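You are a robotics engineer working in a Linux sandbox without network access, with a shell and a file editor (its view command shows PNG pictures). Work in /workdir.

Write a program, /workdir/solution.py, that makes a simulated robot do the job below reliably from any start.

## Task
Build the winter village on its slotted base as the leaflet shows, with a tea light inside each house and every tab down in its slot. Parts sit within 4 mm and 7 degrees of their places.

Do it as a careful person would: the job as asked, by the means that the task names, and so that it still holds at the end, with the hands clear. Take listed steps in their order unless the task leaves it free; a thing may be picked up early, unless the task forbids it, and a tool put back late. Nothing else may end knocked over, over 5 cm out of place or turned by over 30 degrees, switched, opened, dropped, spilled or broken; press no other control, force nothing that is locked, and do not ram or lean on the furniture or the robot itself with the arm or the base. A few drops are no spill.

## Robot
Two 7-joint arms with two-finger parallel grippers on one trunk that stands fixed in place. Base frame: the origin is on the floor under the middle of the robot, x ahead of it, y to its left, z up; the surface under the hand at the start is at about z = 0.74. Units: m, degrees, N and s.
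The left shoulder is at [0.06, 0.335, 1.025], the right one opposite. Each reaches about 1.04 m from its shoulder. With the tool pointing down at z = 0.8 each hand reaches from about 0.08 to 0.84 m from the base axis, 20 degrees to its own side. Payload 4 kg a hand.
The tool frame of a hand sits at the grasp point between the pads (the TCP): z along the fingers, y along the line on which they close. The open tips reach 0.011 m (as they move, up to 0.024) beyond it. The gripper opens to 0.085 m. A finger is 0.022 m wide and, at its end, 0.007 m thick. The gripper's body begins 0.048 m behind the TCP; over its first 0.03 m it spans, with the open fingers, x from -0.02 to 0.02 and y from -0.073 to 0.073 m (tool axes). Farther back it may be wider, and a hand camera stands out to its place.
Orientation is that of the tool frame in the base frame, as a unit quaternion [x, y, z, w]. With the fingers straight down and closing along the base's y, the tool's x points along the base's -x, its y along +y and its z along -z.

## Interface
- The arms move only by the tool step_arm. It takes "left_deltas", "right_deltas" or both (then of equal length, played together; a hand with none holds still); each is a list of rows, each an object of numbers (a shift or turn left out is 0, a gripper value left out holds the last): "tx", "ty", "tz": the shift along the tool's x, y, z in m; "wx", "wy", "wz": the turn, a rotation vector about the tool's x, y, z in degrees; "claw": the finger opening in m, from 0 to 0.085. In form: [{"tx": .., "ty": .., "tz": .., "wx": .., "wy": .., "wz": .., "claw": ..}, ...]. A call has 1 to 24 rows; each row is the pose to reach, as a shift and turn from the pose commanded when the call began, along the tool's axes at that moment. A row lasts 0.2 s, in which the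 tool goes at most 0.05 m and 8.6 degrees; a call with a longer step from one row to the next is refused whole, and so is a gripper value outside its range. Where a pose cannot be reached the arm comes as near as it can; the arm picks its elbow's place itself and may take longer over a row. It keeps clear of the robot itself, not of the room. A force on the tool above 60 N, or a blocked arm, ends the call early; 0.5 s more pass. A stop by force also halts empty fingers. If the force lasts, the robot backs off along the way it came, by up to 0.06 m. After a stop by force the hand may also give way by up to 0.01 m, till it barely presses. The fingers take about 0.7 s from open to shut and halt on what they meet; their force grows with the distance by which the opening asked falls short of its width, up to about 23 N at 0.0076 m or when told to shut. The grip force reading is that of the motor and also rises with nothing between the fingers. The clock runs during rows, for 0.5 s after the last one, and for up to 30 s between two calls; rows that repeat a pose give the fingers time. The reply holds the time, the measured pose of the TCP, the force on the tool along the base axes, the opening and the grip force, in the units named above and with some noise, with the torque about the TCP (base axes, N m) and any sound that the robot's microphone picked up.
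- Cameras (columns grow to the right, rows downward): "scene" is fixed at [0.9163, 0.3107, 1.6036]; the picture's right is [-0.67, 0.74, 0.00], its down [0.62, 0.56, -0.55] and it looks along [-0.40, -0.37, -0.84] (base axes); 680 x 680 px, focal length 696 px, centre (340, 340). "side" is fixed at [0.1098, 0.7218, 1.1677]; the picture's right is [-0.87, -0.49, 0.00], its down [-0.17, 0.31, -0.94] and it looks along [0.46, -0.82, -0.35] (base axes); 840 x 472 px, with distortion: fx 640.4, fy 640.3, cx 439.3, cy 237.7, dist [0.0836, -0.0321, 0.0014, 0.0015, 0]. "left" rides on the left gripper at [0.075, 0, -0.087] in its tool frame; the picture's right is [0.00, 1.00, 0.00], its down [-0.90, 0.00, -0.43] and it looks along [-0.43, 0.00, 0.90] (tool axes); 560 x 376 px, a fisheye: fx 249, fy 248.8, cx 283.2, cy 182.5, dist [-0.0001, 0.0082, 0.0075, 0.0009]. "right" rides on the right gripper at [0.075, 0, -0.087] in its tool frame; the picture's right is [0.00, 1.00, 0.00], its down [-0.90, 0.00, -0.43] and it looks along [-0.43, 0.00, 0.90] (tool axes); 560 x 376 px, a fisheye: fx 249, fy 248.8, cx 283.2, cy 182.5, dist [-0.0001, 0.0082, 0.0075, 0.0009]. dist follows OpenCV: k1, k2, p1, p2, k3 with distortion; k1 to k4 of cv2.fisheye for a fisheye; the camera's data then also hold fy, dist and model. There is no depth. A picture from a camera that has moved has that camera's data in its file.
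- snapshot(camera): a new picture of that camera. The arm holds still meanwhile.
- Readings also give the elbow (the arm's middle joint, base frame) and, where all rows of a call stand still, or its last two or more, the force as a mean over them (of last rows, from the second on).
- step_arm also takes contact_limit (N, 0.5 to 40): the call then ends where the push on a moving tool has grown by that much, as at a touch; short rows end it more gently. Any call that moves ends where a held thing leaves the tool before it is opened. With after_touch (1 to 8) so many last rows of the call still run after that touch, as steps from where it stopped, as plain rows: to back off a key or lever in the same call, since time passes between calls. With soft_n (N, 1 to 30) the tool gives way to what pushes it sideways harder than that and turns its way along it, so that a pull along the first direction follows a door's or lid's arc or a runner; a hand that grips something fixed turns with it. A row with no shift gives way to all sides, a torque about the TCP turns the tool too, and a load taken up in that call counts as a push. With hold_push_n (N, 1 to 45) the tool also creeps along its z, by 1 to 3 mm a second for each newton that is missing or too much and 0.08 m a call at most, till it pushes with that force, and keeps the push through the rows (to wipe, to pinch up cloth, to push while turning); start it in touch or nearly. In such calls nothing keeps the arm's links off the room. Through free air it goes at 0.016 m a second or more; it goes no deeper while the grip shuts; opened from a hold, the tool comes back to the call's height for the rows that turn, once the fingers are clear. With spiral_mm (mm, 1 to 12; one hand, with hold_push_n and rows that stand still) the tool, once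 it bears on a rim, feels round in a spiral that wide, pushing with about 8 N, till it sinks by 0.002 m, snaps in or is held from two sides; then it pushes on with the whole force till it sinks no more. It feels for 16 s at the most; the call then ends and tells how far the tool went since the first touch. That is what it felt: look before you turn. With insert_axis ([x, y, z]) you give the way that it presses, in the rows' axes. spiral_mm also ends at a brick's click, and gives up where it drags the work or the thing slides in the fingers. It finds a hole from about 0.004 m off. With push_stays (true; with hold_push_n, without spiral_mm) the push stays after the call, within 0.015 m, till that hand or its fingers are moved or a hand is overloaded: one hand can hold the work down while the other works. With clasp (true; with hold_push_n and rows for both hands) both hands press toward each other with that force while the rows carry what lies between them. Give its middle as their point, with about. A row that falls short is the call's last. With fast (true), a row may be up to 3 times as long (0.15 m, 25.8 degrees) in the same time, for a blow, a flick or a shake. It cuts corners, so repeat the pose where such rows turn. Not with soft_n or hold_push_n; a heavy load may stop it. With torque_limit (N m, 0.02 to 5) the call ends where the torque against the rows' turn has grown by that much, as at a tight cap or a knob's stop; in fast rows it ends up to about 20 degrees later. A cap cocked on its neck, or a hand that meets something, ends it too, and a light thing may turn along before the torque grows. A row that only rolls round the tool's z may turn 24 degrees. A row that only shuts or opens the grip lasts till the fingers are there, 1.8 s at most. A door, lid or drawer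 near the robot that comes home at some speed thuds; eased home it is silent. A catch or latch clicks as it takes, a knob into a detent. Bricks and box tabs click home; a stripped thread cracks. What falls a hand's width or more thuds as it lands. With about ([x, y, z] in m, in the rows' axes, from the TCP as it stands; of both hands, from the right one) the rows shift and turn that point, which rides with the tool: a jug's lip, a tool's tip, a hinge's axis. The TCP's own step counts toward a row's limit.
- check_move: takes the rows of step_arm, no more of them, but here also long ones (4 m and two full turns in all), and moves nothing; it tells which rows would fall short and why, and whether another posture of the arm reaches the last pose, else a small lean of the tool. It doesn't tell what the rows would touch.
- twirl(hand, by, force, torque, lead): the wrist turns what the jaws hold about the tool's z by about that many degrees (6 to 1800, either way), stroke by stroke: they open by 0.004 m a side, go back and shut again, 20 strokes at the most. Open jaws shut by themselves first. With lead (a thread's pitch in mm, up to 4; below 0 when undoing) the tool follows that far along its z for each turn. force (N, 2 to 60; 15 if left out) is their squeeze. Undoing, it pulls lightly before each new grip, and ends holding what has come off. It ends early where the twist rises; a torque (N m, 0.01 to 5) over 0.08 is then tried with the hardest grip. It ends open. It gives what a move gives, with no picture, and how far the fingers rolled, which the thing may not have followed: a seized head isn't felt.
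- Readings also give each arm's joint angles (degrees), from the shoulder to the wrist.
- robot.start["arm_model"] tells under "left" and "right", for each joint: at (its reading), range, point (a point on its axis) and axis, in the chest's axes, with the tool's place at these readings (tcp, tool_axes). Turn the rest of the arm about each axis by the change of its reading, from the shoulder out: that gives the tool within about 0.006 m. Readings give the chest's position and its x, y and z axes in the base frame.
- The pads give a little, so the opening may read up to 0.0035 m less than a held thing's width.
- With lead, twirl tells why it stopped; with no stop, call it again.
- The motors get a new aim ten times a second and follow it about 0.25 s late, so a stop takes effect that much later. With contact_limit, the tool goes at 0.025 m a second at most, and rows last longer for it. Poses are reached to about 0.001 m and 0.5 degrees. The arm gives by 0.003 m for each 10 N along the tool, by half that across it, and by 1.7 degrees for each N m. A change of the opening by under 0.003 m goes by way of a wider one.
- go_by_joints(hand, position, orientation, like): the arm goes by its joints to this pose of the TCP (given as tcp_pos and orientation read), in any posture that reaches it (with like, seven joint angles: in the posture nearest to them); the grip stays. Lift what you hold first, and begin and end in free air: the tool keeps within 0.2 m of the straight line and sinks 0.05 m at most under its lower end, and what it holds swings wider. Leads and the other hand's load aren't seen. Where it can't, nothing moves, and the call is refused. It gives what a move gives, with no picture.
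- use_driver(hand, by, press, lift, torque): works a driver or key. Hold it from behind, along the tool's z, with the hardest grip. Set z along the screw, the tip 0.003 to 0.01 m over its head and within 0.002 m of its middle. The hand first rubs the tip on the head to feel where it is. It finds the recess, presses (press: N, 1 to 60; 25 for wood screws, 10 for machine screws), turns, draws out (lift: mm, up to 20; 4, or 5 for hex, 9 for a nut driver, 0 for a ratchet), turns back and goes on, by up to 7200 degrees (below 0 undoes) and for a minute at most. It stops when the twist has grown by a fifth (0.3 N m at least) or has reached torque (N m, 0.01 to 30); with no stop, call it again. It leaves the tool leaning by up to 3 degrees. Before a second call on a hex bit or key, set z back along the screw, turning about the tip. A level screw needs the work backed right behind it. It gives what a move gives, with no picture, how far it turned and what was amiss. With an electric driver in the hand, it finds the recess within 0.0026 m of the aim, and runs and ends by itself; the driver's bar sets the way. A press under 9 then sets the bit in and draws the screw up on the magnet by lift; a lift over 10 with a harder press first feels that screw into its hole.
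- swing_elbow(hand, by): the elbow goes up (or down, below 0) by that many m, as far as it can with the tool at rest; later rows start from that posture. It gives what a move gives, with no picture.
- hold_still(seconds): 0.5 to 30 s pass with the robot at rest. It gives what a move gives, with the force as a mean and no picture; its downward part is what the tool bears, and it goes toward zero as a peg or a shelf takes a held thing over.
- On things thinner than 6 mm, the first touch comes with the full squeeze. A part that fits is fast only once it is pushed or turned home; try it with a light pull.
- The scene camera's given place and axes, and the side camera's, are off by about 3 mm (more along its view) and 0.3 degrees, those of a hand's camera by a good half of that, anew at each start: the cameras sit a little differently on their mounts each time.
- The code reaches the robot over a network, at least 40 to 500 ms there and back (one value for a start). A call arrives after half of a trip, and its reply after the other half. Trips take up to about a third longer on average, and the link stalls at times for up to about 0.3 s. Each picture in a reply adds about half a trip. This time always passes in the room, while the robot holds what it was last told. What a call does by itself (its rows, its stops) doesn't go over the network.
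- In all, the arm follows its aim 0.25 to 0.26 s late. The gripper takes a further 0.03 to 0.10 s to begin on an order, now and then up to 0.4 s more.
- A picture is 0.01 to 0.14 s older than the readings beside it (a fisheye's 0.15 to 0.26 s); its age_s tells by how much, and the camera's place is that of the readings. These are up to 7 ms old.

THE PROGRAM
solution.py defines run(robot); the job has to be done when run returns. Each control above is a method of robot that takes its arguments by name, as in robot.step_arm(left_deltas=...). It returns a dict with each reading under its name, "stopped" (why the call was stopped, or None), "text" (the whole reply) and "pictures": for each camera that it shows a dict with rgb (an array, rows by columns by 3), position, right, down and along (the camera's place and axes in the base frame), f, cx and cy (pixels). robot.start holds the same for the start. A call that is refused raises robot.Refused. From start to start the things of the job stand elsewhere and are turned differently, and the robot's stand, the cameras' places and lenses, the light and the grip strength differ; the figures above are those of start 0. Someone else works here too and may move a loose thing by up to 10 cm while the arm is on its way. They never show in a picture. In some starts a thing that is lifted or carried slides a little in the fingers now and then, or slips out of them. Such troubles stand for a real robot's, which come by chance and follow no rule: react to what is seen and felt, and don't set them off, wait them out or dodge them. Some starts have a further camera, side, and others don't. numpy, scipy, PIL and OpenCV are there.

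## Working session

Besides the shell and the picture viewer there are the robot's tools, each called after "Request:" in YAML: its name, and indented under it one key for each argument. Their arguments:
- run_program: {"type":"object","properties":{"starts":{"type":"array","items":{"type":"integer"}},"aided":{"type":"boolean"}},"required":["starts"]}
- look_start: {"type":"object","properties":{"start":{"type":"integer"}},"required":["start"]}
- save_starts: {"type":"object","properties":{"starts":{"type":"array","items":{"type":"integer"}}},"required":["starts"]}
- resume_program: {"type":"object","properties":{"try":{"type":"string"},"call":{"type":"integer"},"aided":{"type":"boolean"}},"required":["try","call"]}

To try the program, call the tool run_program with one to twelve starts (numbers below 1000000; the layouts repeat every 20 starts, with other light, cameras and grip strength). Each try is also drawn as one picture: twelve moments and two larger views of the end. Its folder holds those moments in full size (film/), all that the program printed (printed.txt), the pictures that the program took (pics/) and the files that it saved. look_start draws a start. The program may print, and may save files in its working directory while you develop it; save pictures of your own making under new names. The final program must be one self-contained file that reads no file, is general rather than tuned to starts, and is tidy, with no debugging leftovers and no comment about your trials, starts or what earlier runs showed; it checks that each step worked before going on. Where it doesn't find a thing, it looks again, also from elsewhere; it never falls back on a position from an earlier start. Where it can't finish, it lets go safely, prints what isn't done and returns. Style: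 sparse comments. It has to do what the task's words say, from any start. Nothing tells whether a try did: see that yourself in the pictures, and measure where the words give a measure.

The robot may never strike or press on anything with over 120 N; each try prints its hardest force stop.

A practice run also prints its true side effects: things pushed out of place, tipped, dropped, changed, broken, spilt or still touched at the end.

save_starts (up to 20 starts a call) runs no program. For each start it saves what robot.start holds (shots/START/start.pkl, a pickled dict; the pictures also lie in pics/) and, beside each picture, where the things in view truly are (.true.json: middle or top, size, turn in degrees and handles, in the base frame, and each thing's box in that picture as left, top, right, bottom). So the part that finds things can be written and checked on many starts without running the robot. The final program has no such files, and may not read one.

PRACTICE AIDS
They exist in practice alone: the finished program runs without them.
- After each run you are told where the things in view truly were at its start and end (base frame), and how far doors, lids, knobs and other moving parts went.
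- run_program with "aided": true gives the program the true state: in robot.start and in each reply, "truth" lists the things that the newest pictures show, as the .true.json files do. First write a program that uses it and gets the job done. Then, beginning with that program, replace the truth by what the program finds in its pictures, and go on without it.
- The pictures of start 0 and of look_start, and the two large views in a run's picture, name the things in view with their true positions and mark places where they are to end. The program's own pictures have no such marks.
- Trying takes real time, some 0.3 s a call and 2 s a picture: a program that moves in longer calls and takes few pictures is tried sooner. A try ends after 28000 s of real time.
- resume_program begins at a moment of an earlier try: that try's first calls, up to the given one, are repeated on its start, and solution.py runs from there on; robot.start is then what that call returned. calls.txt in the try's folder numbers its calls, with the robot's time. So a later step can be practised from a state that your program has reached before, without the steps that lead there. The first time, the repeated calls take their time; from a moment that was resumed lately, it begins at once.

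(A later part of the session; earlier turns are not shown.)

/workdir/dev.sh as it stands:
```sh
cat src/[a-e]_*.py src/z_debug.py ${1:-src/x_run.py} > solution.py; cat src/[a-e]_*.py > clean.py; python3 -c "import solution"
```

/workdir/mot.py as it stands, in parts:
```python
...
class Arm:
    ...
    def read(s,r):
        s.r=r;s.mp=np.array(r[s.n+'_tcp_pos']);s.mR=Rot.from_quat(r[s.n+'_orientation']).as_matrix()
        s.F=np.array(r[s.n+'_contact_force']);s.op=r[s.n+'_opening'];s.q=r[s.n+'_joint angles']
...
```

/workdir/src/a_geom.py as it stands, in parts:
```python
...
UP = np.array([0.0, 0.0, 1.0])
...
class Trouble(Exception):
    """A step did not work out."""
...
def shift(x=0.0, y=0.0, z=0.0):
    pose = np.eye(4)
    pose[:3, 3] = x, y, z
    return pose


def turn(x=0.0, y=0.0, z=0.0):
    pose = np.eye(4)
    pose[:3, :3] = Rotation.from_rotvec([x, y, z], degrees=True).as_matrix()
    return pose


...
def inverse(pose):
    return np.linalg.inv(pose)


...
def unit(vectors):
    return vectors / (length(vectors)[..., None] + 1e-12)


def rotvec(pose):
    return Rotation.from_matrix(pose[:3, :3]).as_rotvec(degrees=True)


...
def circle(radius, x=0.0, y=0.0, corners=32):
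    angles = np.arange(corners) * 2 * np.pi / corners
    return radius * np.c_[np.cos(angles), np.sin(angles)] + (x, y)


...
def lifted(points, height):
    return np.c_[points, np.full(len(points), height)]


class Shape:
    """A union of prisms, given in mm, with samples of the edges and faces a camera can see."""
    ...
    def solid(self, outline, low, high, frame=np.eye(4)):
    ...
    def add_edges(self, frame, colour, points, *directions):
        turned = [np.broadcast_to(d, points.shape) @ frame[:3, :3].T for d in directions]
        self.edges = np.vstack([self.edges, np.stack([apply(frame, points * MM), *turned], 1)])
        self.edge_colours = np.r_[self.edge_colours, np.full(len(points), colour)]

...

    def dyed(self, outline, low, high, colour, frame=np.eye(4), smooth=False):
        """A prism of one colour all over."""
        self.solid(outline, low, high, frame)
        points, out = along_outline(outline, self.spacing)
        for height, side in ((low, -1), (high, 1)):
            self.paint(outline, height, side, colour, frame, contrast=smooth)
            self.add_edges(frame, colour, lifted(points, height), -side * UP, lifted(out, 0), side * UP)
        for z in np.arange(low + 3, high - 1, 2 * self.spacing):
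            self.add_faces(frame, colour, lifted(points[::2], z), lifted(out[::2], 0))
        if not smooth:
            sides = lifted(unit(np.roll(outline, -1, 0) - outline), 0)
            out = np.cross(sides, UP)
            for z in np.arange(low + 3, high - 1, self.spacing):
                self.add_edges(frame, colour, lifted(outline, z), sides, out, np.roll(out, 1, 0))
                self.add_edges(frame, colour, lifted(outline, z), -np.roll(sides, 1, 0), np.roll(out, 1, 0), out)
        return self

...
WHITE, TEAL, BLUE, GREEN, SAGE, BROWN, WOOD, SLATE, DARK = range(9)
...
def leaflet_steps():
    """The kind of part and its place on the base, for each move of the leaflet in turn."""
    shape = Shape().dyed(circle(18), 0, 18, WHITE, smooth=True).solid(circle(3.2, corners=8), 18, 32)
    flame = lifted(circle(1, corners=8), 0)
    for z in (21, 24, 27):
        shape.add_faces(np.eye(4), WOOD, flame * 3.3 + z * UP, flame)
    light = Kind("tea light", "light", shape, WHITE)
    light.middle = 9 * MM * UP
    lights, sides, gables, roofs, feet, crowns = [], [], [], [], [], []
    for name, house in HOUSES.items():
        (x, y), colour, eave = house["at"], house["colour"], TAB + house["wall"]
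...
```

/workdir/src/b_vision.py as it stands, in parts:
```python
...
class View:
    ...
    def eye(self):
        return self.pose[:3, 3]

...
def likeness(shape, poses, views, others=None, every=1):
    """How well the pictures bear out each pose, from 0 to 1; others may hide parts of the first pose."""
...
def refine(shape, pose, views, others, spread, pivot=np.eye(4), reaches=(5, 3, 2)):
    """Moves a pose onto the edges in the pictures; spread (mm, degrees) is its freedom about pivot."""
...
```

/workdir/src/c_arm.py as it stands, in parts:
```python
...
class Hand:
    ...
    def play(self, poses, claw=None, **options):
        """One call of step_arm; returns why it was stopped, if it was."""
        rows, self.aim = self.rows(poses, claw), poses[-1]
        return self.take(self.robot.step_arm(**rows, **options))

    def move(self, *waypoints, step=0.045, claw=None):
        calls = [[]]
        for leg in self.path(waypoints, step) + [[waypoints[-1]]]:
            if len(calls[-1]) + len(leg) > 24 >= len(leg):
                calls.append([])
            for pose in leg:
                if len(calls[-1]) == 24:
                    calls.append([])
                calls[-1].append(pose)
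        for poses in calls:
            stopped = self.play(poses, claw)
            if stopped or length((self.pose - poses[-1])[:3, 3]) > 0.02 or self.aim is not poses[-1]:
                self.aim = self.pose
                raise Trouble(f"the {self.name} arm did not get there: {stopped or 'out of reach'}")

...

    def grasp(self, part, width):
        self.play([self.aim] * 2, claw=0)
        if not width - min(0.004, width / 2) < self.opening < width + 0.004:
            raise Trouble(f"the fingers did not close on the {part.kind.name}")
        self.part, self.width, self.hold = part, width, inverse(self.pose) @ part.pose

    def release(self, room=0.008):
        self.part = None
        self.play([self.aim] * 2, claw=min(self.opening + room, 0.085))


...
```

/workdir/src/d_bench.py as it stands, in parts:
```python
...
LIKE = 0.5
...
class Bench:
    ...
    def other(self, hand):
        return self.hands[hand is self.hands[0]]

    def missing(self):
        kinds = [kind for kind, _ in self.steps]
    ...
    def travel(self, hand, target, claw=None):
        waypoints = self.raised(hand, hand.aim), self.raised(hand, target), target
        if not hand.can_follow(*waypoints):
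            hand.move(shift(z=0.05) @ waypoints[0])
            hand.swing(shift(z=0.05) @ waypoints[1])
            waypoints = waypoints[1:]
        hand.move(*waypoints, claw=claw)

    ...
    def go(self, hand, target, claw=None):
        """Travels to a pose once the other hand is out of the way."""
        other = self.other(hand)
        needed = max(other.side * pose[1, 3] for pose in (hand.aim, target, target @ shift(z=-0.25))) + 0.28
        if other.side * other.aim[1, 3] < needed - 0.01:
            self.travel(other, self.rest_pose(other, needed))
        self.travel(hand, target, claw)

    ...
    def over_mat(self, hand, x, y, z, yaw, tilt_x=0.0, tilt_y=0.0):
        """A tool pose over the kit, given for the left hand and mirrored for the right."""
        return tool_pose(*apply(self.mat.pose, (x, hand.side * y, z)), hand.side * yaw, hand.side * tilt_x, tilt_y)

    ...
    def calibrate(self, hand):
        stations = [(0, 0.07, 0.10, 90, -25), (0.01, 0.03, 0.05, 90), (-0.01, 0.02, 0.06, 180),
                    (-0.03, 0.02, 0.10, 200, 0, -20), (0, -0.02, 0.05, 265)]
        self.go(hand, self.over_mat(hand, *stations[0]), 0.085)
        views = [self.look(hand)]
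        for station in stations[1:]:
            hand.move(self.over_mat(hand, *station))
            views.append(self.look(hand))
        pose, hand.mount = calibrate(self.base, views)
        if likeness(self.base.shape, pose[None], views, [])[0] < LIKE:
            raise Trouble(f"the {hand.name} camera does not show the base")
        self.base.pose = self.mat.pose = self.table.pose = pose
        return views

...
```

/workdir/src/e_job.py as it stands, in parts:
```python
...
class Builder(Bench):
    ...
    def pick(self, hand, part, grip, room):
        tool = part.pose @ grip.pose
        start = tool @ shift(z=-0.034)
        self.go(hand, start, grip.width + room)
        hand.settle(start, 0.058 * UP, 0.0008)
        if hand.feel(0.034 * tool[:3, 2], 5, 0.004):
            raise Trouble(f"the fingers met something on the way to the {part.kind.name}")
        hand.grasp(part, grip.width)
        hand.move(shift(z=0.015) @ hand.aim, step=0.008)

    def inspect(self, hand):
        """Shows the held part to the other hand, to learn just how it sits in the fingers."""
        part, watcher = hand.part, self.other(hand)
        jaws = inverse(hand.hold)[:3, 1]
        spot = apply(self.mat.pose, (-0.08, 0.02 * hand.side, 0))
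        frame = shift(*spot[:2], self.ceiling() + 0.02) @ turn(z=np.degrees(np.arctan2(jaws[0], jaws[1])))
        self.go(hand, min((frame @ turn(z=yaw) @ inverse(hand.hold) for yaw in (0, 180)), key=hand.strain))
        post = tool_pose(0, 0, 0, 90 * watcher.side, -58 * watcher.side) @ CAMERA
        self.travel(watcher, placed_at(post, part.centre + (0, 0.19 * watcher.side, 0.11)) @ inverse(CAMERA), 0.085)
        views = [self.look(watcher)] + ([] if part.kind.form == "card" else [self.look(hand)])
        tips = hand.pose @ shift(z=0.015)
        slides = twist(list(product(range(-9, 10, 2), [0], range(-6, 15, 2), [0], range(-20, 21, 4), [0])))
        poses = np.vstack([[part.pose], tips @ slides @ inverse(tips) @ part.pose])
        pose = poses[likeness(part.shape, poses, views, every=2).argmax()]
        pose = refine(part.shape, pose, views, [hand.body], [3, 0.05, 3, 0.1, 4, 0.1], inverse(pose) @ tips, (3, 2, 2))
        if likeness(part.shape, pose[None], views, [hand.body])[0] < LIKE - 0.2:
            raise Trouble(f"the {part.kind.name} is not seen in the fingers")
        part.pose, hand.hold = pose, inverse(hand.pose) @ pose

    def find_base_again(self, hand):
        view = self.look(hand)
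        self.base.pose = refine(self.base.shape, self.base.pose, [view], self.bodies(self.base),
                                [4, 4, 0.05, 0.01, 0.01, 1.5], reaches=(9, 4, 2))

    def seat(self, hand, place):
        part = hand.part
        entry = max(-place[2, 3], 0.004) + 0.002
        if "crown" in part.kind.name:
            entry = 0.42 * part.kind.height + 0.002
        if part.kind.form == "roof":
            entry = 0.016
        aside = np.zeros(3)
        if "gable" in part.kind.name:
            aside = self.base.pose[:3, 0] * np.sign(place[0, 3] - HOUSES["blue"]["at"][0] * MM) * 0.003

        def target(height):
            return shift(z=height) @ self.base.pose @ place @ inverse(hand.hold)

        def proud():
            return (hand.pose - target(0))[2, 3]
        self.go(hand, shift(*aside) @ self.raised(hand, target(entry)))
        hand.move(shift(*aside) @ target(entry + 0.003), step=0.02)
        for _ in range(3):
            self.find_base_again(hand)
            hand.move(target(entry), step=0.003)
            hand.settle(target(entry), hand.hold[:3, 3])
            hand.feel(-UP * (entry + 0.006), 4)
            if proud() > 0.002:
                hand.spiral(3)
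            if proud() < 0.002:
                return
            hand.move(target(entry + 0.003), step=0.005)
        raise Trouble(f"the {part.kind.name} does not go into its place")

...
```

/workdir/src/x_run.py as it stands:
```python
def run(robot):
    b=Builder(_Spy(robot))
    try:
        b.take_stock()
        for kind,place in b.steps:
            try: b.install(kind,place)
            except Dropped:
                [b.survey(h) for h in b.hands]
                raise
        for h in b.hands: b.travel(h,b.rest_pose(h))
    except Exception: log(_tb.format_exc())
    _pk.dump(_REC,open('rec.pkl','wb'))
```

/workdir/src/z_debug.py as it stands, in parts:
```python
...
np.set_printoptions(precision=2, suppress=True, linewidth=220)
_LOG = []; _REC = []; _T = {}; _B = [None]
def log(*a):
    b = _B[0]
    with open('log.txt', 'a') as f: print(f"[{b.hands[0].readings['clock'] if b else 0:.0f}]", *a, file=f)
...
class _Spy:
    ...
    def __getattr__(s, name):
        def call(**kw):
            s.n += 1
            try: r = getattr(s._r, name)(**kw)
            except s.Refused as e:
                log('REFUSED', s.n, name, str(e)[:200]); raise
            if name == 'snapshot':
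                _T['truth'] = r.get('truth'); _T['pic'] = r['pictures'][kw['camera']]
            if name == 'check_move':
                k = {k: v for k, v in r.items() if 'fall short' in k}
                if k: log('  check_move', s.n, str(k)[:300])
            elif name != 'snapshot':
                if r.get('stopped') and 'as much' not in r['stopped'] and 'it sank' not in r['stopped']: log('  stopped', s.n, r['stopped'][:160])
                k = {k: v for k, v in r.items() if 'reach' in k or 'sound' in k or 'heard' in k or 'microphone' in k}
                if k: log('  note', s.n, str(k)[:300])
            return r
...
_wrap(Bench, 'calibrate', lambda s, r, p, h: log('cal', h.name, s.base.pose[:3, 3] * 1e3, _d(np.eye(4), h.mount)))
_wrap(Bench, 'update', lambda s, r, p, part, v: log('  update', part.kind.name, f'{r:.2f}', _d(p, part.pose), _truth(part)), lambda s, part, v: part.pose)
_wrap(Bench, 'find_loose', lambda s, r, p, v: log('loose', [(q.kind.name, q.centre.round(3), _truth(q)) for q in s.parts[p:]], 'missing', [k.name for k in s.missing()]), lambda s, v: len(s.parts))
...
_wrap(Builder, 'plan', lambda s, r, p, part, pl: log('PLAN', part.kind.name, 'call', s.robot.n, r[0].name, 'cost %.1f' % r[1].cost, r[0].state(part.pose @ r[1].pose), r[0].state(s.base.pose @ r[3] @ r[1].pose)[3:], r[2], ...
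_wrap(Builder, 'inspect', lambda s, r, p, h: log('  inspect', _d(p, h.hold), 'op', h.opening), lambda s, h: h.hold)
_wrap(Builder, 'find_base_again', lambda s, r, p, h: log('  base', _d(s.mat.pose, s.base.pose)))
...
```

View /workdir/v/a.png

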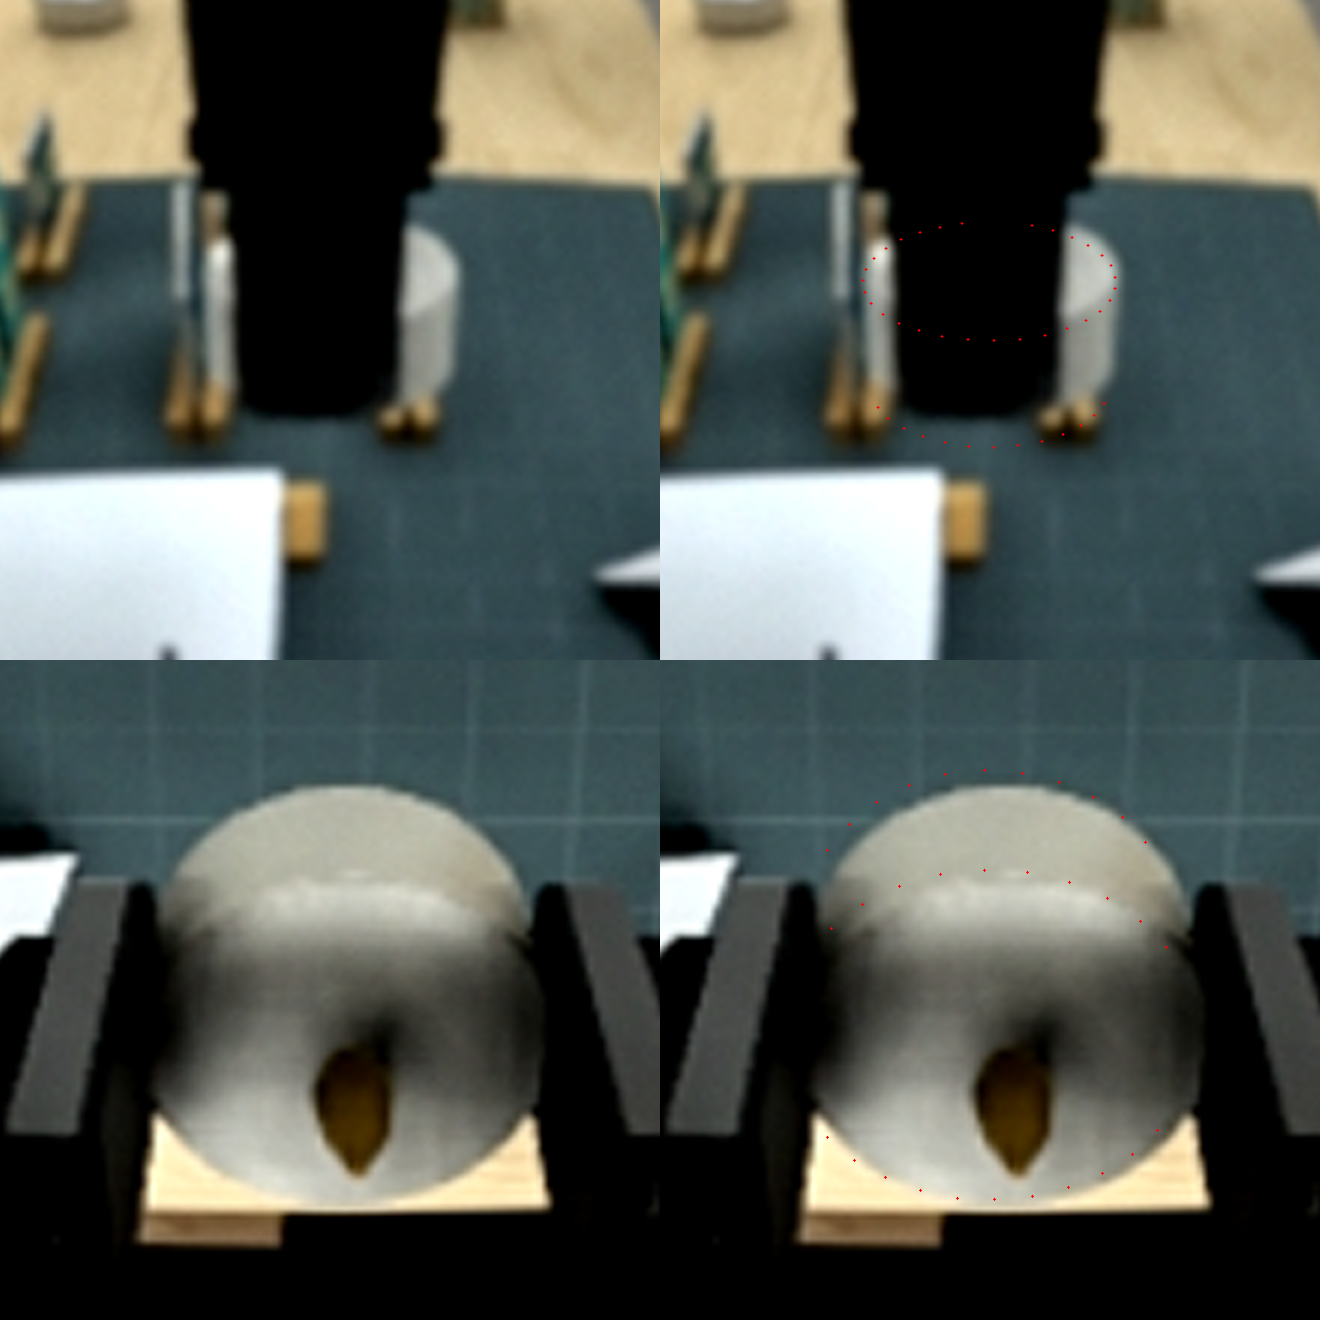

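```bash
cd /workdir && python3 - <<'E'
def sub(f,*pairs):
    s=open('src/'+f).read()
    for a,b in pairs:
        assert a in s,(f,a)
        s=s.replace(a,b)
    open('src/'+f,'w').write(s)
open('ed.py','w').write('''def sub(f,*pairs):
    s=open('src/'+f).read()
    for a,b in pairs:
        assert a in s,(f,a)
        s=s.replace(a,b)
    open('src/'+f,'w').write(s)
def between(f,a,b,new):
    s=open('src/'+f).read();i=s.index(a);j=s.index(b,i+1) if b else len(s)
    open('src/'+f,'w').write(s[:i]+new+s[j:])
''')
from ed import *
sub('a_geom.py',("shape = Shape().dyed(circle(18), 0, 18, WHITE, smooth=True).solid(circle(3.2, corners=8), 18, 32)","shape = Shape().dyed(circle(18), 0, 17, WHITE, contrast=True).solid(circle(3.2, corners=8), 17, 32)"),
("frame=np.eye(4), smooth=False):","frame=np.eye(4), contrast=False):"),("contrast=smooth)","contrast=contrast)"))
between('a_geom.py',"        if not smooth:","        return self\n\n    def distance",'''        sides = lifted(unit(np.roll(outline, -1, 0) - outline), 0)
        out = np.cross(sides, UP)
        for z in np.arange(low + 3, high - 1, self.spacing):
            self.add_edges(frame, colour, lifted(outline, z), sides, out, np.roll(out, 1, 0))
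            self.add_edges(frame, colour, lifted(outline, z), -np.roll(sides, 1, 0), np.roll(out, 1, 0), out)
''')
between('c_arm.py',"    def grasp(","    def release",'''    def grasp(self, part, grip):
        self.play([self.aim] * 2, claw=0)
        if not grip.width - min(0.004, grip.width / 2) < self.opening < grip.width + 0.004:
            raise Trouble(f"the fingers did not close on the {part.kind.name}")
        # The pads centre and square the part; only its offset in their plane remains.
        pads = shift(z=0.015)
        offset = inverse(self.pose @ pads) @ part.pose @ grip.pose @ pads
        self.hold = pads @ shift(offset[0, 3], 0, offset[2, 3]) @ turn(y=rotvec(offset)[1]) @ inverse(grip.pose @ pads)
        self.part, self.width = part, grip.width

''')
sub('c_arm.py',("def move(self, *waypoints, step=0.045, claw=None):","def move(self, *waypoints, step=0.045, claw=None, rest=1):"),("[[waypoints[-1]]]:","[[waypoints[-1]] * rest]:"))
sub('d_bench.py',("hand.move(*waypoints, claw=claw)","hand.move(*waypoints, claw=claw, rest=4)"),("hand.move(self.over_mat(hand, *station))","hand.move(self.over_mat(hand, *station), rest=4)"))
between('e_job.py',"        self.go(hand, min((frame","        post = ",'''        frame = frame @ turn(z=45 * hand.side * (part.kind.form == "light"))
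        self.go(hand, min((frame @ turn(z=yaw) @ inverse(hand.hold) for yaw in (0, 180)), key=hand.strain))
''')
between('e_job.py',"        poses = np.vstack([[part.pose]","    def find_base_again",'''        poses = tips @ slides @ inverse(tips) @ part.pose
        poses = [refine(part.shape, pose, views, [hand.body], [0.5, 0.1, 0.5, 0.03, 0.5, 0.03], inverse(pose) @ tips)
                 for pose in (part.pose, poses[likeness(part.shape, poses, views, every=2).argmax()])]
        scores = [likeness(part.shape, pose[None], views, [hand.body])[0] for pose in poses]
        if max(scores) < LIKE - 0.2:
            raise Trouble(f"the {part.kind.name} is not seen in the fingers")
        part.pose = poses[1] if scores[1] > scores[0] + 0.04 else poses[0]
        hand.hold = inverse(hand.pose) @ part.pose
        return scores

''')
sub('e_job.py',("hand.grasp(part, grip.width)","hand.grasp(part, grip)"),("target(entry + 0.003), step=0.02)","target(entry + 0.003), step=0.02, rest=3)"))
sub('z_debug.py',("'op', h.opening)","'op', h.opening, np.array(r))"),
("            try: r = getattr(s._r, name)(**kw)\n","            t0 = _time.time()\n            try: r = getattr(s._r, name)(**kw)\n"),
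("            if name == 'snapshot':\n","            k = name + ('_spiral' if 'spiral_mm' in kw else ''); _TIME[k] = _TIME.get(k, 0) + np.array([1, _time.time() - t0])\n            if name == 'snapshot':\n"),
("_LOG = [];","_TIME = {};"),
("lambda s, r, p, part, v: log('  update'","lambda s, r, p, part, v: (len(v) < 3 or r < .4) and log('  update'"))
sub('x_run.py',("    _pk.dump","    log(_TIME, _time.process_time())\n    _pk.dump"))
E
sh dev.sh
```

```text
(no output)
```

Request:
run_program:
  starts: [5]
  aided: true

```text
start 5: the program ran to its end; ended at 1042 s after 842 calls; force stops 0; side effects: none; picture: runs/010_start5/film.png
truly, at the start (base frame, m): blue gable wall middle [0.561, 0.31, 0.783], turned -90.0 degrees; blue side wall middle [0.501, -0.23, 0.772], turned -90.0 degrees; blue gable wall middle [0.442, -0.13, 0.783], turned -90.0 degrees; blue side wall middle [0.561, 0.41, 0.772], turned -90.0 degrees; blue chimney roof middle [0.292, -0.021, 0.771], turned 121.0 degrees; battery tea light middle [0.309, -0.143, 0.764], turned -40.0 degrees; teal gable wall middle [0.502, -0.13, 0.794], turned -90.0 degrees; teal side wall middle [0.441, 0.31, 0.781], turned -90.0 degrees; teal gable wall middle [0.562, -0.23, 0.794], turned -90.0 degrees; teal side wall middle [0.441, 0.41, 0.781], turned -90.0 degrees; teal chimney roof middle [0.326, 0.159, 0.774], turned 67.0 degrees; battery tea light middle [0.283, 0.301, 0.764], turned -77.0 degrees; tall fir foot middle [0.562, -0.13, 0.788], turned -90.0 degrees; tall fir crown middle [0.5, 0.31, 0.792], turned -90.0 degrees; short fir foot middle [0.501, 0.41, 0.778], turned -90.0 degrees; short fir crown middle [0.44, -0.23, 0.78], turned -90.0 degrees
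truly, at the end (base frame, m): blue gable wall middle [0.531, 0.142, 0.79], turned -90.0 degrees; blue side wall middle [0.507, 0.116, 0.779], turned -179.0 degrees; blue gable wall middle [0.484, 0.142, 0.79], turned -90.0 degrees; blue side wall middle [0.507, 0.168, 0.779], turned 0.0 degrees; blue chimney roof middle [0.507, 0.142, 0.822], turned 91.0 degrees; battery tea light middle [0.508, 0.142, 0.778], turned -42.0 degrees; teal gable wall middle [0.531, 0.046, 0.801], turned -90.0 degrees; teal side wall middle [0.508, 0.073, 0.788], turned 0.0 degrees; teal gable wall middle [0.484, 0.046, 0.801], turned -90.0 degrees; teal side wall middle [0.507, 0.019, 0.788], turned 0.0 degrees; teal chimney roof middle [0.508, 0.046, 0.841], turned 90.0 degrees; battery tea light middle [0.507, 0.046, 0.778], turned -63.0 degrees; tall fir foot middle [0.506, -0.03, 0.795], turned -90.0 degrees; tall fir crown middle [0.506, -0.03, 0.81], turned -180.0 degrees; short fir foot middle [0.497, 0.212, 0.785], turned -89.0 degrees; short fir crown middle [0.497, 0.211, 0.798], turned -179.0 degrees
```

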